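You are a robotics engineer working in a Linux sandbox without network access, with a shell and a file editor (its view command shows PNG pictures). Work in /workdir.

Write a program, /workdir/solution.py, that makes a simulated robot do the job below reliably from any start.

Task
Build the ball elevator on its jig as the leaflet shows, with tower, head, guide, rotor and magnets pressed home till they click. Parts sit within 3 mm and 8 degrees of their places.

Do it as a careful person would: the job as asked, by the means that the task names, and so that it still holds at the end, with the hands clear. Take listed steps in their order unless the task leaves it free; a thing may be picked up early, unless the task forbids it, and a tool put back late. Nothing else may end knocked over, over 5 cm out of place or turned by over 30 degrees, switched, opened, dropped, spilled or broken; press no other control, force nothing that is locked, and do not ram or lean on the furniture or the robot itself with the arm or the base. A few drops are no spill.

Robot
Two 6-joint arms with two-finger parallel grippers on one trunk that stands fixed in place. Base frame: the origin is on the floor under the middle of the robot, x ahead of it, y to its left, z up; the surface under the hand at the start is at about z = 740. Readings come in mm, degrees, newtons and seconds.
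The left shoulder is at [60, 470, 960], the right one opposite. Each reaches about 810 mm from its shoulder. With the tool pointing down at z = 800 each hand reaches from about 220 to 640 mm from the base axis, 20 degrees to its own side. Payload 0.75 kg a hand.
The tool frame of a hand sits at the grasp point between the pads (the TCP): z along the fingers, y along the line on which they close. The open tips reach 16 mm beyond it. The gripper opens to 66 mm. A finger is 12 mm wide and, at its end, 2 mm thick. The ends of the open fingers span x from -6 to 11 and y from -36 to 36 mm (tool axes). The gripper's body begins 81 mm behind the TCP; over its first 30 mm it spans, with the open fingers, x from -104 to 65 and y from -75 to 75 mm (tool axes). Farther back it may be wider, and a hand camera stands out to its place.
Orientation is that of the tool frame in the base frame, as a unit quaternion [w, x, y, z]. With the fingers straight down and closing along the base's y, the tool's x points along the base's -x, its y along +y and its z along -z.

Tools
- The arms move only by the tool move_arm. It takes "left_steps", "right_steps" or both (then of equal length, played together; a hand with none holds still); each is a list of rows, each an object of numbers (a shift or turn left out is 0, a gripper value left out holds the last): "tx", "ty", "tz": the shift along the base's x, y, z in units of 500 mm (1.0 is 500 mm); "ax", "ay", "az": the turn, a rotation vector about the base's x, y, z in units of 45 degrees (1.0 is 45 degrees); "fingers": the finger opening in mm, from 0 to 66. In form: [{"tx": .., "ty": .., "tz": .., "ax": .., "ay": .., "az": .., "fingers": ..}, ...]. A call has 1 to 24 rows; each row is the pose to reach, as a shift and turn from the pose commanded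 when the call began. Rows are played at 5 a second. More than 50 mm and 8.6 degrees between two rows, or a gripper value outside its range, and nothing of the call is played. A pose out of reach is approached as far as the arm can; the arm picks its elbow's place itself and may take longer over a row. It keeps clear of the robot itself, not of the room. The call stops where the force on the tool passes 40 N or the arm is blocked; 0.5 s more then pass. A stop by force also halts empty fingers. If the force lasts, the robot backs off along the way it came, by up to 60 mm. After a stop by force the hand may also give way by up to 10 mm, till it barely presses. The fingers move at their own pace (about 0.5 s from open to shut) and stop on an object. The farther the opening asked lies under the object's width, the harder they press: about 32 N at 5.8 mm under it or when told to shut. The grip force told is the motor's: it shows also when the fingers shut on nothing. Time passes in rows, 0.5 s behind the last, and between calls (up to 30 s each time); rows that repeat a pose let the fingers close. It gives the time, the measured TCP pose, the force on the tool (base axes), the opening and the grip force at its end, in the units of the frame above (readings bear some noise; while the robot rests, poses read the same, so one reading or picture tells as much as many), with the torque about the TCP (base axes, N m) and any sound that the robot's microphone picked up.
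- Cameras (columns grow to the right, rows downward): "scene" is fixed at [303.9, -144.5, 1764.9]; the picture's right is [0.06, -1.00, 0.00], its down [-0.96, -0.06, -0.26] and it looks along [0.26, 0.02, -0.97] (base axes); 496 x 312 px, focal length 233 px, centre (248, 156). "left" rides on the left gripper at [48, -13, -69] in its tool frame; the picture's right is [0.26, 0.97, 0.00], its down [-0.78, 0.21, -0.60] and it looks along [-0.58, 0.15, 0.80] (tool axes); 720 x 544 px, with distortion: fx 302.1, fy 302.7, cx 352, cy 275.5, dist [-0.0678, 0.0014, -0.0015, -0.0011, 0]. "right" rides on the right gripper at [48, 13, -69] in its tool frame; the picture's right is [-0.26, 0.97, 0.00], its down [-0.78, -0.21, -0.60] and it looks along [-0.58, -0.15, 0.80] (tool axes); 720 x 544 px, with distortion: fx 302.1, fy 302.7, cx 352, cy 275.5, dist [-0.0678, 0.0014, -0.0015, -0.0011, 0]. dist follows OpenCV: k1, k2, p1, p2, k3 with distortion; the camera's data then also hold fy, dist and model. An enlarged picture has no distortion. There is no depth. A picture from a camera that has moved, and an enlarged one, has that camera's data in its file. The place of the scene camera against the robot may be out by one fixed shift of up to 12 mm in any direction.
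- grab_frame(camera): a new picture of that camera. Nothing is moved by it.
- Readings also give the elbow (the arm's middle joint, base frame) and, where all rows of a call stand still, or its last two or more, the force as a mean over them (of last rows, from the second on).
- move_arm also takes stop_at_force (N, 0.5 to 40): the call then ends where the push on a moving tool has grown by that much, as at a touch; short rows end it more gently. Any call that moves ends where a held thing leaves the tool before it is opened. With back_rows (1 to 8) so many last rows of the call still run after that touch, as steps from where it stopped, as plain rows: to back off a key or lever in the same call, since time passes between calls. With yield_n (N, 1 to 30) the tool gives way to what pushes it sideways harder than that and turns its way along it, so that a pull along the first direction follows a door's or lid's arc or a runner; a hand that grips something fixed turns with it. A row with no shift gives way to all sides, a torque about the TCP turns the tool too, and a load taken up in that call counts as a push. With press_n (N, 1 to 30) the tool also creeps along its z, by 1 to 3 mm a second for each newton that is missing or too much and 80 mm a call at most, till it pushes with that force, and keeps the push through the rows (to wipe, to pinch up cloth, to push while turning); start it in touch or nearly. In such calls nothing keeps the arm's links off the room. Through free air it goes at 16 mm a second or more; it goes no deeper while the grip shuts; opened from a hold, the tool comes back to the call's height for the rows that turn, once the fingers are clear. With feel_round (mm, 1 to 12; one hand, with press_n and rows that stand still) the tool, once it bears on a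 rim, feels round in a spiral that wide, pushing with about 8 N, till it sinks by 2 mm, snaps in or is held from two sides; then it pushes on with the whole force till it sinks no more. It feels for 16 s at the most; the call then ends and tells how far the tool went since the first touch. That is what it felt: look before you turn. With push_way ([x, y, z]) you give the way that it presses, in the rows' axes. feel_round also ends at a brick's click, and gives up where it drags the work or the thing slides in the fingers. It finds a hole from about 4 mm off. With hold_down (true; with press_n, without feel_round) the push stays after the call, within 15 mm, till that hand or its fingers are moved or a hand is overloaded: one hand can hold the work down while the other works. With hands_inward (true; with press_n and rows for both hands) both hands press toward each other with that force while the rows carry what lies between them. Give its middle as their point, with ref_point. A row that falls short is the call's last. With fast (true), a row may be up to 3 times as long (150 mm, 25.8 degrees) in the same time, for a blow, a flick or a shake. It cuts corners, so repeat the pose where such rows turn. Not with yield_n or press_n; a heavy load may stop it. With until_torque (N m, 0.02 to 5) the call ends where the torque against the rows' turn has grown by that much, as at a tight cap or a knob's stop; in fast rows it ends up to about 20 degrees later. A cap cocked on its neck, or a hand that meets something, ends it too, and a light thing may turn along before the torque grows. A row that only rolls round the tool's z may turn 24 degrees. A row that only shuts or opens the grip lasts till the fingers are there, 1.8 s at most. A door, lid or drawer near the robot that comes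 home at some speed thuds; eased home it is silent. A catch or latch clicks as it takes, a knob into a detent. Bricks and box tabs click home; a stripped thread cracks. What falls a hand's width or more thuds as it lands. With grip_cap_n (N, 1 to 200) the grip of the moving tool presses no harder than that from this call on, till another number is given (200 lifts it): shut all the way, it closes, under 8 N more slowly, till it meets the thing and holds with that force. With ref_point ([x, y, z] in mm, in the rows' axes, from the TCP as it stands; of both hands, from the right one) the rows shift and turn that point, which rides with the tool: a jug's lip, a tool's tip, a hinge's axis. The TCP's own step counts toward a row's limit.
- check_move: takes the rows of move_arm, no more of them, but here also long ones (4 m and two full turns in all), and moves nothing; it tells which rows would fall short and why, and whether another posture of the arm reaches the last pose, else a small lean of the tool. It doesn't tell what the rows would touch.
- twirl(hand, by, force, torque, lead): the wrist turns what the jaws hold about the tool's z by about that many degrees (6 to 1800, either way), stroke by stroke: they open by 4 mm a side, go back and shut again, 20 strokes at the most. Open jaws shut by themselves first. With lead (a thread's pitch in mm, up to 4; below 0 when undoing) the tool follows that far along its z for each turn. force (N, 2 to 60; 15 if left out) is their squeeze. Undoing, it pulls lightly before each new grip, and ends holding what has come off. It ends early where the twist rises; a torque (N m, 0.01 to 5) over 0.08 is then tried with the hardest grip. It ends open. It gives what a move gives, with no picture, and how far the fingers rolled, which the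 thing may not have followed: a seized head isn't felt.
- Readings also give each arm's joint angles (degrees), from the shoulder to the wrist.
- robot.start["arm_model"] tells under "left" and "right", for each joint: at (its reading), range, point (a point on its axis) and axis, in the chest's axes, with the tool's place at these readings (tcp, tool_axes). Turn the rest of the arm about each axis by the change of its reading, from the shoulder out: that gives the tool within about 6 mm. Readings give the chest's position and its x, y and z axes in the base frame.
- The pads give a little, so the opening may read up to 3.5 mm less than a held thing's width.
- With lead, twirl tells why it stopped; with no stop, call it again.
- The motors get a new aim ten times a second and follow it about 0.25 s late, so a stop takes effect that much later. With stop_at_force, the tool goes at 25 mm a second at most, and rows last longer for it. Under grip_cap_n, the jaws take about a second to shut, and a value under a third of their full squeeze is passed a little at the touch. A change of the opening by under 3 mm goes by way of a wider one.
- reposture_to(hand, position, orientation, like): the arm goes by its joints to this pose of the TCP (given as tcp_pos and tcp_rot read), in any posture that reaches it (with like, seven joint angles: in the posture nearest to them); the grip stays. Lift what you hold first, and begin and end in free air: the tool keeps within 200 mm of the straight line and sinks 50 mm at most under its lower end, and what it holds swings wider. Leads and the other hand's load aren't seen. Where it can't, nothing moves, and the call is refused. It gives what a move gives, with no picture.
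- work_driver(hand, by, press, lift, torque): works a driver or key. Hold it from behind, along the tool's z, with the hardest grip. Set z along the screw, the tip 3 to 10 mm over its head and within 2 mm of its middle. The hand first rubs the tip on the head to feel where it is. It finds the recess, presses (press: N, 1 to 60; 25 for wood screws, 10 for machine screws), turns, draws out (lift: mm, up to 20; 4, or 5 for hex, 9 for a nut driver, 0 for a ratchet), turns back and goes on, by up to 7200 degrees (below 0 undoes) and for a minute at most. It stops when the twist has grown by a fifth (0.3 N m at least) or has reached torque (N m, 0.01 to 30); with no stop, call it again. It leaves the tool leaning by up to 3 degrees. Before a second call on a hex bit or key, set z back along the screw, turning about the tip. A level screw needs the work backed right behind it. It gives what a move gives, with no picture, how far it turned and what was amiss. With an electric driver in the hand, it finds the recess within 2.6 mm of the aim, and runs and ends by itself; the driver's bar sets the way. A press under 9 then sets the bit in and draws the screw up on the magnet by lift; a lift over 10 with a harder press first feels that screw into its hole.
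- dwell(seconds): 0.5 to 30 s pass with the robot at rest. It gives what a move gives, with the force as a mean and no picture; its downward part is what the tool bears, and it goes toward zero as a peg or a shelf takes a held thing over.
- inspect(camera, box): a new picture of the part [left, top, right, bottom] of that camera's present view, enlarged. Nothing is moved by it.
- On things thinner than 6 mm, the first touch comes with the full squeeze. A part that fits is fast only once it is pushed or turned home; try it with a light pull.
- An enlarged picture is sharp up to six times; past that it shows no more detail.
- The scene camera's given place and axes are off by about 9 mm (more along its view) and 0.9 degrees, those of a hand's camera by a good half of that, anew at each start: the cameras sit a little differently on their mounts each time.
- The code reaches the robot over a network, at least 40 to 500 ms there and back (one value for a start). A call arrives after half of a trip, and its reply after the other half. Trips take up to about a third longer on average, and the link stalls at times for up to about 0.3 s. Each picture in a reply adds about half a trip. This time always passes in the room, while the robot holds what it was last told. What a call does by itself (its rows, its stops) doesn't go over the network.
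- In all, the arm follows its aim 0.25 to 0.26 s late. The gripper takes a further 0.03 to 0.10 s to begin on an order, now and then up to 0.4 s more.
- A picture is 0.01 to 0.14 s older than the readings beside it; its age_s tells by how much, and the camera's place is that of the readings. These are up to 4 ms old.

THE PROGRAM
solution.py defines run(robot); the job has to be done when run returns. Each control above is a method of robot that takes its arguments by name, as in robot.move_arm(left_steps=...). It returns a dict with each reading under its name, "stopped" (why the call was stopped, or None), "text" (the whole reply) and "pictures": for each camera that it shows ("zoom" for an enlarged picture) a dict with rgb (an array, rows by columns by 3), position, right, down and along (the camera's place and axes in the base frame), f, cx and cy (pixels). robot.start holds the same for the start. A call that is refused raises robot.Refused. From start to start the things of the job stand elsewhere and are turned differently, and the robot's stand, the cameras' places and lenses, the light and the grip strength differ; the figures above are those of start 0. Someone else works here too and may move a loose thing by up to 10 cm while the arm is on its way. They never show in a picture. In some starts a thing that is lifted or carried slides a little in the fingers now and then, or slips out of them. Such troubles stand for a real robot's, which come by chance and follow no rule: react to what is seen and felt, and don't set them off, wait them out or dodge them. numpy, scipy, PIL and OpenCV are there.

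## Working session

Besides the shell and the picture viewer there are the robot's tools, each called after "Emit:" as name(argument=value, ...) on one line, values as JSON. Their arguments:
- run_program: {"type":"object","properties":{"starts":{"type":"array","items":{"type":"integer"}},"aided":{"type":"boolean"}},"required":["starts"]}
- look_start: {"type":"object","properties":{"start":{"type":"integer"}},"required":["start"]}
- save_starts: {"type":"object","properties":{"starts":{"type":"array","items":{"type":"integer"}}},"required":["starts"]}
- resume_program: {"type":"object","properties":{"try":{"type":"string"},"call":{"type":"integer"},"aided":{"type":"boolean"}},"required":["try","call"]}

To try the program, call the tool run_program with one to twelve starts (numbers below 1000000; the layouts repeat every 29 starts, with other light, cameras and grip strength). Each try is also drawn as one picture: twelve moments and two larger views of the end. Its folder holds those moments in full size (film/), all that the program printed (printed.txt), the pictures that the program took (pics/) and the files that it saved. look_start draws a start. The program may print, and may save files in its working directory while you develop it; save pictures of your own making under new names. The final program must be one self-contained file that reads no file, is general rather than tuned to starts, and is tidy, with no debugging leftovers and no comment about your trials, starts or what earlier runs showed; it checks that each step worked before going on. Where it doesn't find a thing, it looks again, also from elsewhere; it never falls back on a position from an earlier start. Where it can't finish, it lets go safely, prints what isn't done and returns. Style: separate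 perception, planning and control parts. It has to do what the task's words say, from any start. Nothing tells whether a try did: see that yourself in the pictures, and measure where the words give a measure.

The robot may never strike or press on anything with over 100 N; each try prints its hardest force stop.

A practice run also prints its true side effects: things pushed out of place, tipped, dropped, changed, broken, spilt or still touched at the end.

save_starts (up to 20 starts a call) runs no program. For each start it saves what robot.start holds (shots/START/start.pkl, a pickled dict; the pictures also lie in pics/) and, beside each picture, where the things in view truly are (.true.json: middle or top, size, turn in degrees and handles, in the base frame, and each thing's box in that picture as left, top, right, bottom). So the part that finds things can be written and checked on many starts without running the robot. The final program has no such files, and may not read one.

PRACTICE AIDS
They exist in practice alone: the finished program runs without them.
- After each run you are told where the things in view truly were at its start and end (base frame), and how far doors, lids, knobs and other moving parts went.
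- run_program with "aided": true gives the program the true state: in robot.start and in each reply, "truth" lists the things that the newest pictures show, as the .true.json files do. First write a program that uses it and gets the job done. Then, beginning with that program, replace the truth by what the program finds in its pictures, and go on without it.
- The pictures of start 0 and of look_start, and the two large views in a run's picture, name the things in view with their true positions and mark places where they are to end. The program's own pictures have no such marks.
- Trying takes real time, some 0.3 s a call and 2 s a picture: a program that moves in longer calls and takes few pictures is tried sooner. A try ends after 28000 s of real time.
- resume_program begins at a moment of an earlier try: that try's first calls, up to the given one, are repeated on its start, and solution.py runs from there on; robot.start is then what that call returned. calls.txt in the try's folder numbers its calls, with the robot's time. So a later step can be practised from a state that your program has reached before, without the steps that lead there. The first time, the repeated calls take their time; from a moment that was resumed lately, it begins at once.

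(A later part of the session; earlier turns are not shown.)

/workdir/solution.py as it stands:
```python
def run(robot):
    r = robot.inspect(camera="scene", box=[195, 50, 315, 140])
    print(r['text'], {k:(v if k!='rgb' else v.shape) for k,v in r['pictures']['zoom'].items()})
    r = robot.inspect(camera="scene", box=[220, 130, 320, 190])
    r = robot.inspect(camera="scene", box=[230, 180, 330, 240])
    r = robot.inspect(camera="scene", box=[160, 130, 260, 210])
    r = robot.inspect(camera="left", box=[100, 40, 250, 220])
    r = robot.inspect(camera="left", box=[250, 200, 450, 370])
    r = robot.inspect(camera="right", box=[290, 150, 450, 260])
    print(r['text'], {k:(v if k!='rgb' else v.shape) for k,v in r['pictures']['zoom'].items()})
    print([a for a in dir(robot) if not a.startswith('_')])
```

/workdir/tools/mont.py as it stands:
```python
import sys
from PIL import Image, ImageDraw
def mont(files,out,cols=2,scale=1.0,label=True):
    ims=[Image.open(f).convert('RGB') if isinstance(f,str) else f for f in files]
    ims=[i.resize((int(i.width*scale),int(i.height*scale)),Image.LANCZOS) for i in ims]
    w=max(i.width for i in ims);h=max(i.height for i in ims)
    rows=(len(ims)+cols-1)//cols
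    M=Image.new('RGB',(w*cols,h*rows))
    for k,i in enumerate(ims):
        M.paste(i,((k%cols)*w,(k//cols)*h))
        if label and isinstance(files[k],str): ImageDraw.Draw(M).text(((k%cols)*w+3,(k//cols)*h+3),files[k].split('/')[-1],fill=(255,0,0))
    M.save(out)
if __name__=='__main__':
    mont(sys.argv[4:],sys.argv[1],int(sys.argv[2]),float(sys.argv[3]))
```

View /workdir/tmp/a.png

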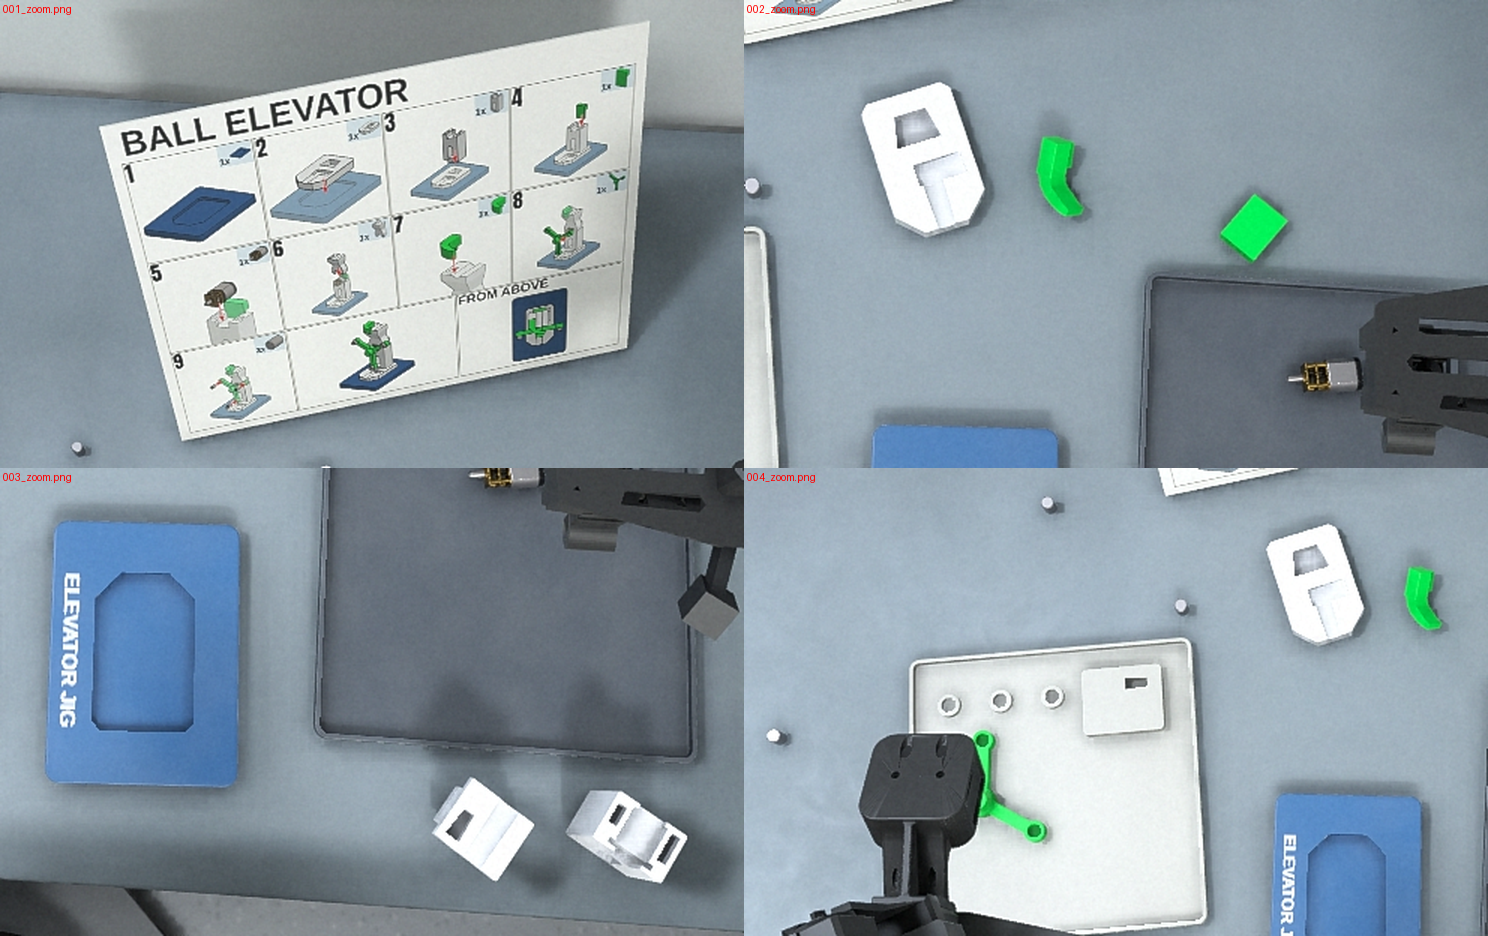

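View /workdir/tmp/b.png

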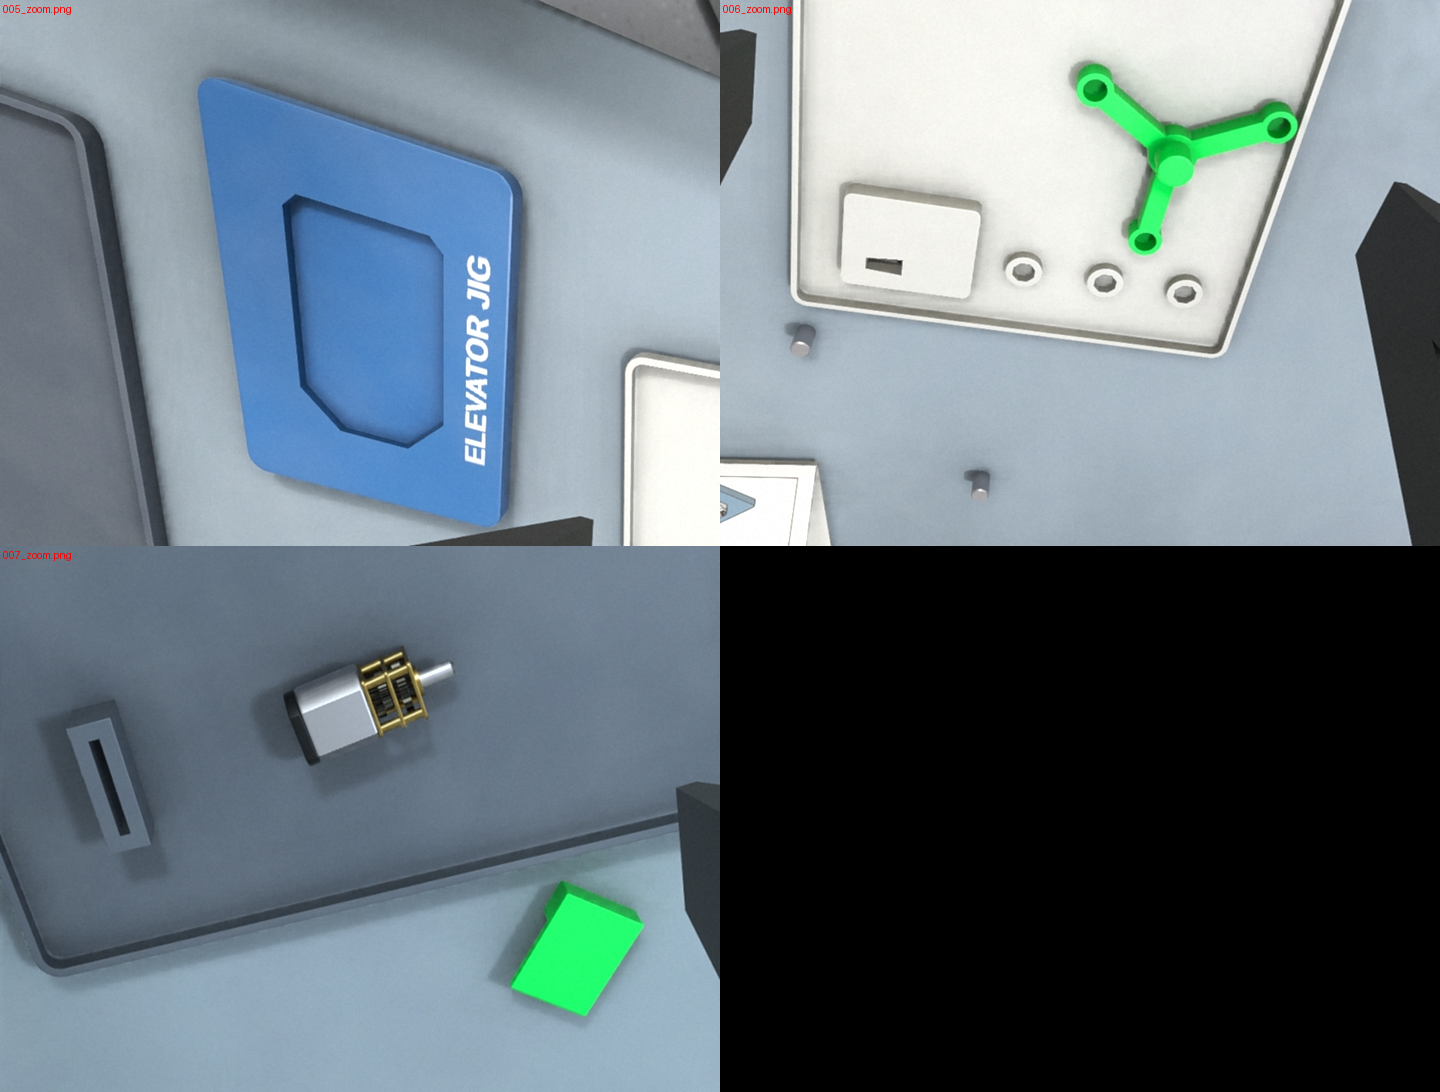

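```bash
cd /workdir; mkdir -p exp; cat > exp/lib0.py <<'E'
import numpy as np, pickle, time
from scipy.spatial.transform import Rotation as Rot
np.set_printoptions(precision=2, suppress=True, linewidth=200)
def q2R(q): return Rot.from_quat([q[1],q[2],q[3],q[0]]).as_matrix()
def R2q(R):
    q=Rot.from_matrix(R).as_quat(); return [float(q[3]),float(q[0]),float(q[1]),float(q[2])]
def rot(ax,deg): return Rot.from_euler(ax,deg,degrees=True).as_matrix()
def rv(R): return Rot.from_matrix(R).as_rotvec(degrees=True)
DOWN=np.diag([-1.,1,-1])
class Arm:
    def __init__(s,robot,h):
        s.robot=robot;s.h=h;s.take(robot.start);s.cp=s.p.copy();s.cR=s.R.copy()
    def take(s,r):
        s.r=r;s.p=np.array(r[s.h+'_tcp_pos']);s.R=q2R(r[s.h+'_tcp_rot']);s.q=np.array(r[s.h+'_joint angles']);s.F=np.array(r[s.h+'_contact_force']);s.w=r[s.h+'_gripper_width']
    def rows(s,p,R,step=40,dstep=7,hold=0,fingers=None,n=None):
        d=np.array(p,float)-s.cp;a=rv(R@s.cR.T)
        n=n or max(1,int(np.ceil(max(np.linalg.norm(d)/step,np.linalg.norm(a)/dstep))))
        return d,a,n
    def go(s,p=None,R=None,step=40,dstep=7,hold=0,fingers=None,**kw):
        p=s.cp if p is None else np.array(p,float);R=s.cR if R is None else R
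        while True:
            d,a,n=s.rows(p,R,step,dstep)
            m=min(n,24-hold)
            rows=[]
            for i in list(range(1,m+1))+[m]*hold:
                f=i/n
                row=dict(zip(['tx','ty','tz','ax','ay','az'],map(float,np.r_[d*f/500,a*f/45])))
                if fingers is not None: row['fingers']=fingers
                rows.append(row)
            r=s.robot.move_arm(**{s.h+'_steps':rows},**kw)
            s.take(r)
            s.cp=s.cp+d*m/n;s.cR=Rot.from_rotvec(a*m/n,degrees=True).as_matrix()@s.cR
            if r['stopped']: print('STOP',r['stopped']);return r
            if m==n: return r
def project(c,P):
    d=np.array(P,float)-c['position'];x=d@c['right']/(d@c['along']);y=d@c['down']/(d@c['along'])
    if 'dist' in c:
        k1,k2,p1,p2,k3=c['dist'];r2=x*x+y*y;g=1+k1*r2+k2*r2*r2
        x,y=x*g+2*p1*x*y+p2*(r2+2*x*x),y*g+p1*(r2+2*y*y)+2*p2*x*y
    return np.stack([c['cx']+c['f']*x,c['cy']+c.get('fy',c['f'])*y],-1)
def zoom(robot,h,c,P,z):
    u,v=project(c,P);W,H=c['rgb'].shape[1],c['rgb'].shape[0]
    w,hh=W/z/2,H/z/2
    u=np.clip(u,w,W-w);v=np.clip(v,hh,H-hh)
    return robot.inspect(camera=h,box=[int(round(u-w)),int(round(v-hh)),int(round(u+w)),int(round(v+hh))])['pictures']['zoom']
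E
python3 - <<'E'
import json,numpy as np
c=json.load(open('/workdir/runs/002_start0/pics/001_zoom.json'));print(c)
def ray(u,v): return np.array(c['along'])+np.array(c['right'])*(u-c['cx'])/c['f']+np.array(c['down'])*(v-c['cy'])/c['f']
for (u,v,z) in [(183,440,740),(628,347,740),(100,127,1005),(649,21,1005)]:
    d=ray(u/1.5,v/1.5);p=np.array(c['position']);print(p+d*(z-p[2])/d[2])
E
cat > exp/e1.py <<'E'
def run(robot):
    a=Arm(robot,'right')
    r=a.go([520,-200,1000],rot('z',25)@rot('y',-30)@DOWN,hold=2)
    print(r['text'],r.keys(),r['pictures'].keys())
    print(a.cp,a.p,rv(a.R@a.cR.T))
    r=robot.grab_frame(camera='right');print(r['text'],r.keys())
E
cat exp/lib0.py exp/e1.py > solution.py
```

```text
{'position': [303.9, -144.5, 1764.9], 'right': [0.0606, -0.9982, 0.0], 'down': [-0.9639, -0.0585, -0.2596], 'along': [0.2591, 0.0157, -0.9657], 'f': 806.2, 'cx': 223.7, 'cy': 367.5, 'age_s': 0.07}
[674.03418504  15.4697307  740.        ]
[ 789.25630649 -384.44270672  740.        ]
[ 812.55914224   55.89922553 1005.        ]
[ 926.05524196 -338.41265158 1005.        ]
```

Emit:
run_program(starts=[0], aided=true)

```text
start 0: the program ran to its end; ended at 2 s after 2 calls; force stops 0; side effects: none; picture: runs/003_start0/film.png
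truly, at the start (base frame, mm): elevator jig middle [367.0, -129.0, 747.0], turned -178.0 degrees; elevator foot middle [606.0, -90.0, 747.0], turned 22.0 degrees; motor cover middle [577.0, -295.0, 745.0], turned 143.0 degrees; gear motor middle [487.0, -337.0, 752.0], turned -30.0 degrees; elevator tower middle [284.0, -400.0, 776.0], turned 149.0 degrees; chute head middle [281.0, -320.0, 772.0], turned -33.0 degrees; curved ball guide middle [601.0, -178.0, 753.0], turned -7.0 degrees; three-armed rotor middle [413.0, 140.0, 755.0], turned 66.0 degrees; rod magnet middle [582.0, 15.0, 747.0], turned 10.0 degrees; rod magnet middle [660.0, 130.0, 747.0], turned 33.0 degrees; elevator parts tray middle [435.0, -340.0, 749.0], turned -90.0 degrees; rotor parts tray middle [433.0, 97.0, 746.0], turned -81.0 degrees
truly, at the end (base frame, mm): elevator jig middle [367.0, -129.0, 747.0], turned -178.0 degrees; elevator foot middle [606.0, -90.0, 747.0], turned 22.0 degrees; motor cover middle [577.0, -295.0, 745.0], turned 143.0 degrees; gear motor middle [487.0, -337.0, 752.0], turned -30.0 degrees; elevator tower middle [284.0, -400.0, 776.0], turned 149.0 degrees; chute head middle [281.0, -320.0, 772.0], turned -33.0 degrees; curved ball guide middle [601.0, -178.0, 753.0], turned -7.0 degrees; three-armed rotor middle [413.0, 140.0, 755.0], turned 66.0 degrees; rod magnet middle [458.0, 316.0, 747.0], turned -51.0 degrees; rod magnet middle [582.0, 15.0, 747.0], turned 10.0 degrees; rod magnet middle [660.0, 130.0, 747.0], turned 33.0 degrees; elevator parts tray middle [435.0, -340.0, 749.0], turned -90.0 degrees; rotor parts tray middle [433.0, 97.0, 746.0], turned -81.0 degrees; ball elevator leaflet middle [827.0, -137.0, 873.0], turned -74.0 degrees
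t: 2.2
left_tcp_pos: [284.5, 57.6, 1048.7]
left_tcp_rot: [-0.003, 0.0, 1.0, 0.007]
left_contact_force: [-3.2, 4.6, -2.7]
left_mean force: [-2.31, 4.62, -3.21]
left_torque: [-0.15, -0.09, 0.01]
left_gripper_width: 65.9
left_finger_force: 0.0
left_joint angles: [61.4, 23.7, 0.0, 59.1, 0.0, 98.1, 61.4]
left_elbow: [144.0, 316.0, 1211.0]
right_tcp_pos: [519.0, -204.9, 998.3]
right_tcp_rot: [0.25, -0.208, 0.944, 0.056]
right_contact_force: [-4.6, -3.9, -0.6]
right_mean force: [-5.37, -3.06, -1.32]
right_torque: [-0.05, 0.14, -0.05]
right_gripper_width: 65.9
right_finger_force: 0.0
right_joint angles: [31.1, 15.5, 0.0, 86.2, -3.9, 48.8, 7.9]
right_elbow: [178.0, -399.1, 1232.9]
right joints allow a turn about the tool's z of: [160.0, -180.0]
chest position: [0.1, -0.1, 960.0]
chest axes: [[1.0, 0.0, 0.0], [0.0, 1.0, 0.0], [0.0, 0.0, 1.0]] dict_keys(['stopped', 'text', 't', 'left_tcp_pos', 'left_tcp_rot', 'left_contact_force', 'left_mean force', 'left_torque', 'left_gripper_width', 'left_finger_force', 'left_joint angles', 'left_elbow', 'right_tcp_pos', 'right_tcp_rot', 'right_contact_force', 'right_mean force', 'right_torque', 'right_gripper_width', 'right_finger_force', 'right_joint angles', 'right_elbow', "right joints allow a turn about the tool's z of", 'chest position', 'chest axes', 'truth', 'pictures']) dict_keys([])
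[ 520. -200. 1000.] [ 519.  -204.9  998.3] [-0.04  0.32 -0.12]
taken dict_keys(['stopped', 'text', 'taken', 'truth', 'pictures'])
```

```bash
cd /workdir; ls runs/003_start0/pics
cat > exp/e1.py <<'E'
def run(robot):
    a=Arm(robot,'right')
    r=a.go([520,-200,1000],rot('z',25)@rot('y',-30)@DOWN,hold=2)
    BL=np.array([674,15,740.]);BR=np.array([789,-384,740.]);TL=np.array([850,65,1005.])
    for col in range(4):
        u=(col+.5)/4
        base=BL+(BR-BL)*u
        r=a.go([base[0]-90,base[1]-40,930],rot('z',28)@rot('y',-30)@DOWN,hold=2)
        c=robot.grab_frame(camera='right')['pictures']['right']
        for row in range(3):
            v=0.05+0.8*(2.5-row)/3
            zoom(robot,'right',c,base+(TL-BL)*v,4.5)
E
cat exp/lib0.py exp/e1.py > solution.py
```

```text
000_left.json
000_left.png
000_right.json
000_right.png
000_scene.json
000_scene.png
002_right.json
002_right.png
```

Emit:
run_program(starts=[0], aided=true)

```text
start 0: the program ran to its end; ended at 11 s after 21 calls; force stops 0; side effects: none; picture: runs/004_start0/film.png
truly, at the start (base frame, mm): elevator jig middle [367.0, -129.0, 747.0], turned -178.0 degrees; elevator foot middle [606.0, -90.0, 747.0], turned 22.0 degrees; motor cover middle [577.0, -295.0, 745.0], turned 143.0 degrees; gear motor middle [487.0, -337.0, 752.0], turned -30.0 degrees; elevator tower middle [284.0, -400.0, 776.0], turned 149.0 degrees; chute head middle [281.0, -320.0, 772.0], turned -33.0 degrees; curved ball guide middle [601.0, -178.0, 753.0], turned -7.0 degrees; three-armed rotor middle [413.0, 140.0, 755.0], turned 66.0 degrees; rod magnet middle [582.0, 15.0, 747.0], turned 10.0 degrees; rod magnet middle [660.0, 130.0, 747.0], turned 33.0 degrees; elevator parts tray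 middle [435.0, -340.0, 749.0], turned -90.0 degrees; rotor parts tray middle [433.0, 97.0, 746.0], turned -81.0 degrees
truly, at the end (base frame, mm): elevator jig middle [367.0, -129.0, 747.0], turned -178.0 degrees; elevator foot middle [606.0, -90.0, 747.0], turned 22.0 degrees; motor cover middle [577.0, -295.0, 745.0], turned 143.0 degrees; gear motor middle [487.0, -337.0, 752.0], turned -30.0 degrees; elevator tower middle [284.0, -400.0, 776.0], turned 149.0 degrees; chute head middle [281.0, -320.0, 772.0], turned -33.0 degrees; curved ball guide middle [601.0, -178.0, 753.0], turned -7.0 degrees; three-armed rotor middle [413.0, 140.0, 755.0], turned 66.0 degrees; rod magnet middle [582.0, 15.0, 747.0], turned 10.0 degrees; rod magnet middle [660.0, 130.0, 747.0], turned 33.0 degrees; ball elevator leaflet middle [827.0, -137.0, 873.0], turned -74.0 degrees; elevator parts tray middle [435.0, -340.0, 749.0], turned -90.0 degrees; rotor parts tray middle [433.0, 97.0, 746.0], turned -81.0 degrees
```

```bash
cd /workdir; python3 - <<'E'
import sys,glob; sys.path.insert(0,'tools')
from mont import *
fs=sorted(glob.glob('runs/004_start0/pics/*_zoom.png'))
ims=[Image.open(f).rotate(180) for f in fs]
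o=[ims[c*3+r] for r in range(3) for c in range(4)]
mont(o[:6],'tmp/a.png',3,0.9);mont(o[6:],'tmp/b.png',3,0.9)
E
```

```text
(no output)
```

View /workdir/tmp/a.png

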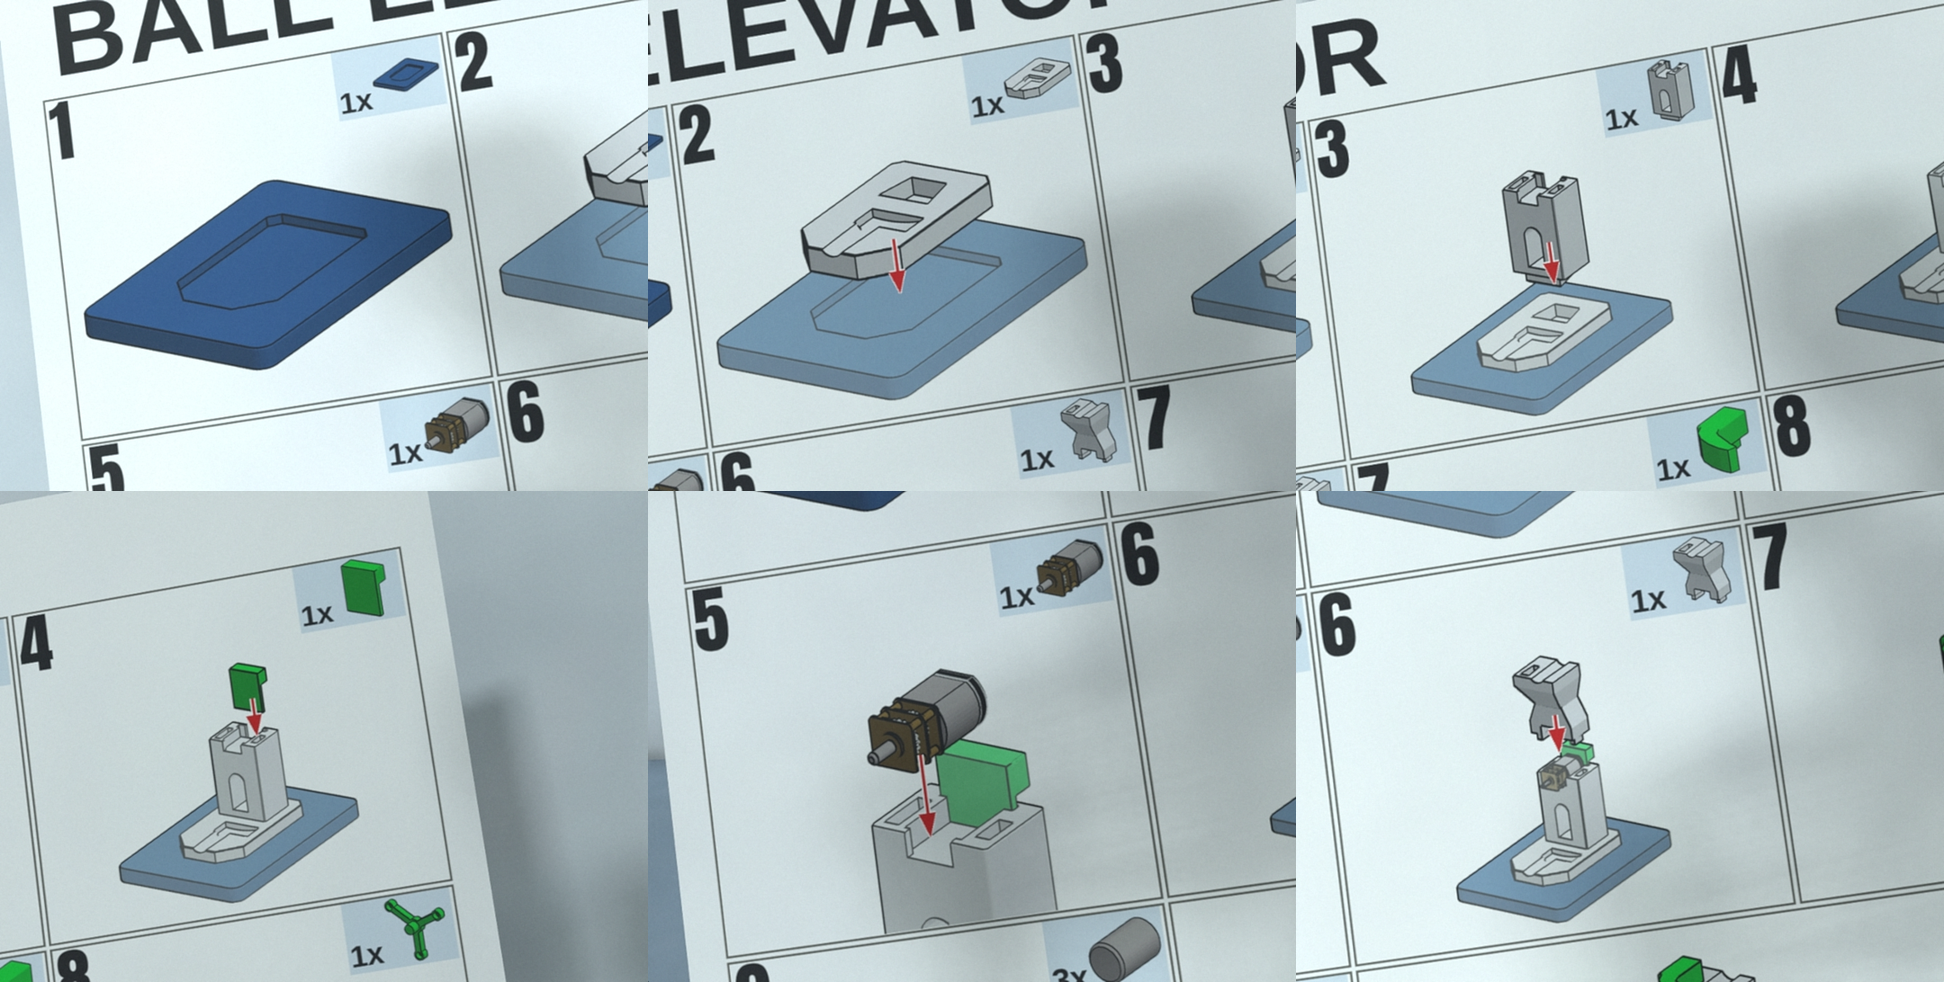

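View /workdir/tmp/b.png

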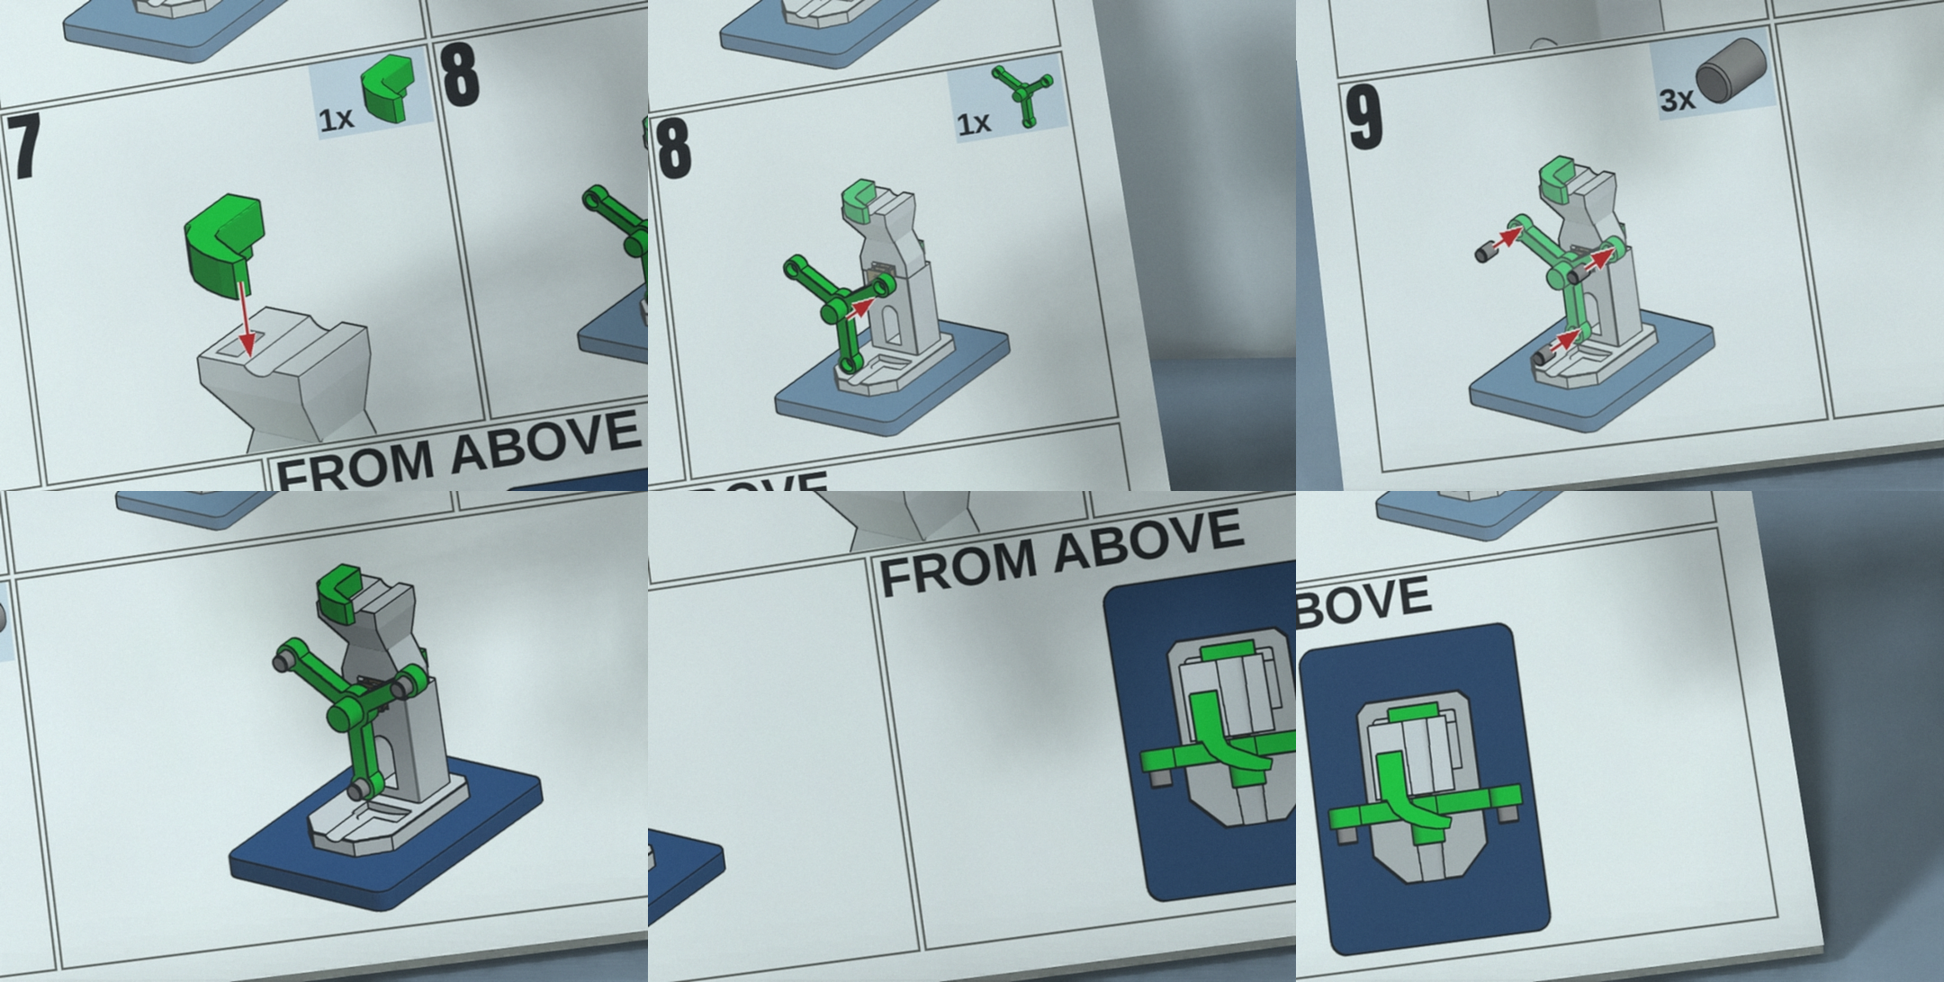

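```bash
cd /workdir
cat > exp/kin.py <<'E'
SHOULDER={'left':np.array([60.,470,960]),'right':np.array([60.,-470,960])}
MIRROR={'left':np.array([-1.,1,1,-1,1,-1]),'right':np.ones(6)}
L1=np.hypot(300,59.55);A1=np.degrees(np.arctan2(59.55,300));L2=300.;L3=199.8
LO=np.array([-175,-104,2,-175,-105,-175.]);HI=np.array([175,70,178,175,126,175.])
TOOL0=np.array([[0,0,1.],[0,1,0],[-1,0,0]])
def fk(h,q):
    q=np.array(q)*MIRROR[h]
    R1=rot('z',q[0]);e=SHOULDER[h]+R1@rot('y',q[1]+A1)@[0,0,L1]
    R3=R1@rot('y',q[1]+q[2]-90);w=e+R3@[L2,0,0]
    R=R3@rot('x',q[3])@rot('y',q[4])@rot('x',q[5])
    return w+R@[L3,0,0],R@TOOL0
def ik(h,p,R,flip=False):
    w=p-R[:,2]*L3-SHOULDER[h];r=np.hypot(w[0],w[1]);d=np.linalg.norm(w)
    if d>L1+L2: return None
    q1=np.degrees(np.arctan2(w[1],w[0]))
    a=np.degrees(np.arccos((L1**2+d*d-L2**2)/(2*L1*d)));b=np.degrees(np.arccos((L2**2+d*d-L1**2)/(2*L2*d)))
    el=np.degrees(np.arctan2(r,w[2]))
    q2=el-a-A1;q3=el+b-q2
    M=(rot('z',q1)@rot('y',q2+q3-90)).T@R@TOOL0.T
    q4,q5,q6=Rot.from_matrix(M).as_euler('XYX',degrees=True)
    if flip: q4,q5,q6=(q4%360)-180,-q5,(q6%360)-180
    return np.array([q1,q2,q3,q4,q5,q6])*MIRROR[h]
def q6(r,h): return np.delete(np.array(r[h+'_joint angles']),2)
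E
cat > exp/e2.py <<'E'
def run(robot):
    a=Arm(robot,'right');h='right'
    for hh in ['left','right']:
        print(fk(hh,np.delete(robot.start['arm_model'][hh]['at'],2))[0],robot.start[hh+'_tcp_pos'])
    def rep(tag):
        qc=ik(h,a.cp,a.cR);qm=ik(h,a.p,a.R)
        print(tag,a.r['t'],'p',a.p,'e',a.p-a.cp,'dq',qm-qc,'dq2',q6(a.r,h)-qc,'F',a.r.get(h+'_mean force'),a.r[h+'_torque'])
    t0=time.time()
    P=np.array([420,-200,900.])
    a.go(P,DOWN,hold=2);rep('go')
    for i in range(3):
        a.take(robot.dwell(seconds=1.0*(i+1)));rep('dwell')
    for ax in range(3):
        for d in list(range(1,13))+list(range(11,-13,-1))+list(range(-11,1,1)):
            e=np.zeros(3);e[ax]=d
            a.go(P+e,DOWN,hold=2);rep(f'ax{ax} {d}')
    print(time.time()-t0)
E
cat exp/lib0.py exp/kin.py exp/e2.py > solution.py
```

```text
(no output)
```

Emit:
run_program(starts=[0], aided=true)

```text
start 0: the program ran to its end; ended at 182 s after 148 calls; force stops 0; side effects: none; picture: runs/005_start0/film.png
truly, at the start (base frame, mm): elevator jig middle [367.0, -129.0, 747.0], turned -178.0 degrees; elevator foot middle [606.0, -90.0, 747.0], turned 22.0 degrees; motor cover middle [577.0, -295.0, 745.0], turned 143.0 degrees; gear motor middle [487.0, -337.0, 752.0], turned -30.0 degrees; elevator tower middle [284.0, -400.0, 776.0], turned 149.0 degrees; chute head middle [281.0, -320.0, 772.0], turned -33.0 degrees; curved ball guide middle [601.0, -178.0, 753.0], turned -7.0 degrees; three-armed rotor middle [413.0, 140.0, 755.0], turned 66.0 degrees; rod magnet middle [582.0, 15.0, 747.0], turned 10.0 degrees; rod magnet middle [660.0, 130.0, 747.0], turned 33.0 degrees; elevator parts tray middle [435.0, -340.0, 749.0], turned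 -90.0 degrees; rotor parts tray middle [433.0, 97.0, 746.0], turned -81.0 degrees
truly, at the end (base frame, mm): elevator jig middle [367.0, -129.0, 747.0], turned -178.0 degrees; elevator foot middle [606.0, -90.0, 747.0], turned 22.0 degrees; motor cover middle [577.0, -295.0, 745.0], turned 143.0 degrees; gear motor middle [487.0, -337.0, 752.0], turned -30.0 degrees; elevator tower middle [284.0, -400.0, 776.0], turned 149.0 degrees; chute head middle [281.0, -320.0, 772.0], turned -33.0 degrees; curved ball guide middle [601.0, -178.0, 753.0], turned -7.0 degrees; three-armed rotor middle [413.0, 140.0, 755.0], turned 66.0 degrees; rod magnet middle [582.0, 15.0, 747.0], turned 10.0 degrees; rod magnet middle [660.0, 130.0, 747.0], turned 33.0 degrees; elevator parts tray middle [435.0, -340.0, 749.0], turned -90.0 degrees; rotor parts tray middle [433.0, 97.0, 746.0], turned -81.0 degrees; ball elevator leaflet middle [827.0, -137.0, 873.0], turned -74.0 degrees
0.35 -0.21  0.37] dq2 [ 0.13 -0.74  0.34 -0.4  -0.1   0.33] F [1.89, 1.58, 2.28] [-0.13, 0.15, 0.03]
ax2 -12 167.9 p [ 419.9 -200.3  892.6] e [-0.1 -0.3  4.6] dq [ 0.12 -0.78  0.31 -0.35 -0.15  0.38] dq2 [ 0.13 -0.82  0.36 -0.4  -0.14  0.33] F [1.61, 0.92, 2.56] [-0.11, 0.15, 0.0]
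ax2 -11 169.1 p [ 419.5 -200.5  892.1] e [-0.5 -0.5  3.1] dq [ 0.17 -0.69  0.49 -0.45 -0.34  0.47] dq2 [ 0.13 -0.64  0.54 -0.4  -0.3   0.33] F [1.35, 1.42, 1.94] [-0.01, 0.02, 0.01]
ax2 -10 170.3 p [ 419.3 -200.7  891.9] e [-0.7 -0.7  1.9] dq [ 0.14 -0.6   0.58 -0.38 -0.44  0.4 ] dq2 [ 0.13 -0.56  0.62 -0.4  -0.36  0.33] F [-1.31, -1.11, 0.48] [0.09, -0.1, -0.01]
ax2 -9 171.5 p [ 419.2 -200.8  891.8] e [-0.8 -0.8  0.8] dq [ 0.14 -0.44  0.55 -0.4  -0.41  0.42] dq2 [ 0.13 -0.49  0.71 -0.4  -0.52  0.33] F [-0.81, -1.12, 0.53] [0.08, -0.08, 0.04]
ax2 -8 172.7 p [ 419.  -200.9  891.7] e [-1.  -0.9 -0.3] dq [ 0.15 -0.39  0.7  -0.4  -0.61  0.43] dq2 [ 0.13 -0.41  0.79 -0.4  -0.68  0.33] F [-0.91, -0.95, 0.15] [0.06, -0.11, -0.03]
ax2 -7 173.9 p [ 418.1 -201.6  891.6] e [-1.9 -1.6 -1.4] dq [ 0.17 -0.31  0.8  -0.45 -0.46  0.46] dq2 [ 0.13 -0.33  0.87 -0.4  -0.54  0.33] F [-1.11, -1.15, -0.37] [0.11, -0.09, 0.03]
ax2 -6 175.1 p [ 417.6 -201.9  891.7] e [-2.4 -1.9 -2.3] dq [ 0.18 -0.25  0.89 -0.47 -0.45  0.49] dq2 [ 0.13 -0.26  0.86 -0.4  -0.4   0.33] F [-2.68, -2.04, -0.97] [0.09, -0.13, 0.02]
ax2 -5 176.3 p [ 417.2 -202.   891.9] e [-2.8 -2.  -3.1] dq [ 0.17 -0.2   0.97 -0.4  -0.49  0.45] dq2 [ 0.13 -0.18  0.94 -0.4  -0.46  0.33] F [-2.98, -2.35, -1.14] [0.1, -0.14, -0.01]
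ax2 -4 177.5 p [ 416.9 -202.1  892.1] e [-3.1 -2.1 -3.9] dq [ 0.16 -0.14  1.04 -0.32 -0.53  0.4 ] dq2 [ 0.13 -0.11  0.93 -0.4  -0.42  0.33] F [-2.49, -1.86, -1.41] [0.12, -0.13, 0.02]
ax2 -3 178.7 p [ 416.9 -202.4  893. ] e [-3.1 -2.4 -4. ] dq [ 0.14 -0.07  0.94 -0.35 -0.35  0.39] dq2 [ 0.13 -0.04  0.92 -0.4  -0.28  0.33] F [-4.41, -3.21, -2.09] [0.08, -0.12, 0.01]
ax2 -2 179.9 p [ 416.9 -202.4  893.4] e [-3.1 -2.4 -4.6] dq [ 0.15  0.08  0.83 -0.37 -0.22  0.4 ] dq2 [ 0.13  0.04  0.91 -0.4  -0.34  0.33] F [-3.8, -3.18, -1.97] [0.1, -0.08, 0.02]
ax2 -1 181.1 p [ 416.6 -202.7  893.8] e [-3.4 -2.7 -5.2] dq [ 0.11  0.1   0.92 -0.3  -0.24  0.34] dq2 [ 0.13  0.11  0.89 -0.4  -0.2   0.33] F [-3.96, -3.08, -2.37] [0.1, -0.1, 0.0]
ax2 0 182.3 p [ 416.8 -202.5  894.2] e [-3.2 -2.5 -5.8] dq [ 0.14  0.14  0.98 -0.37 -0.43  0.4 ] dq2 [ 0.13  0.18  0.88 -0.4  -0.37  0.33] F [-3.02, -2.42, -1.81] [0.12, -0.11, 0.02]
102.52090430259705
```

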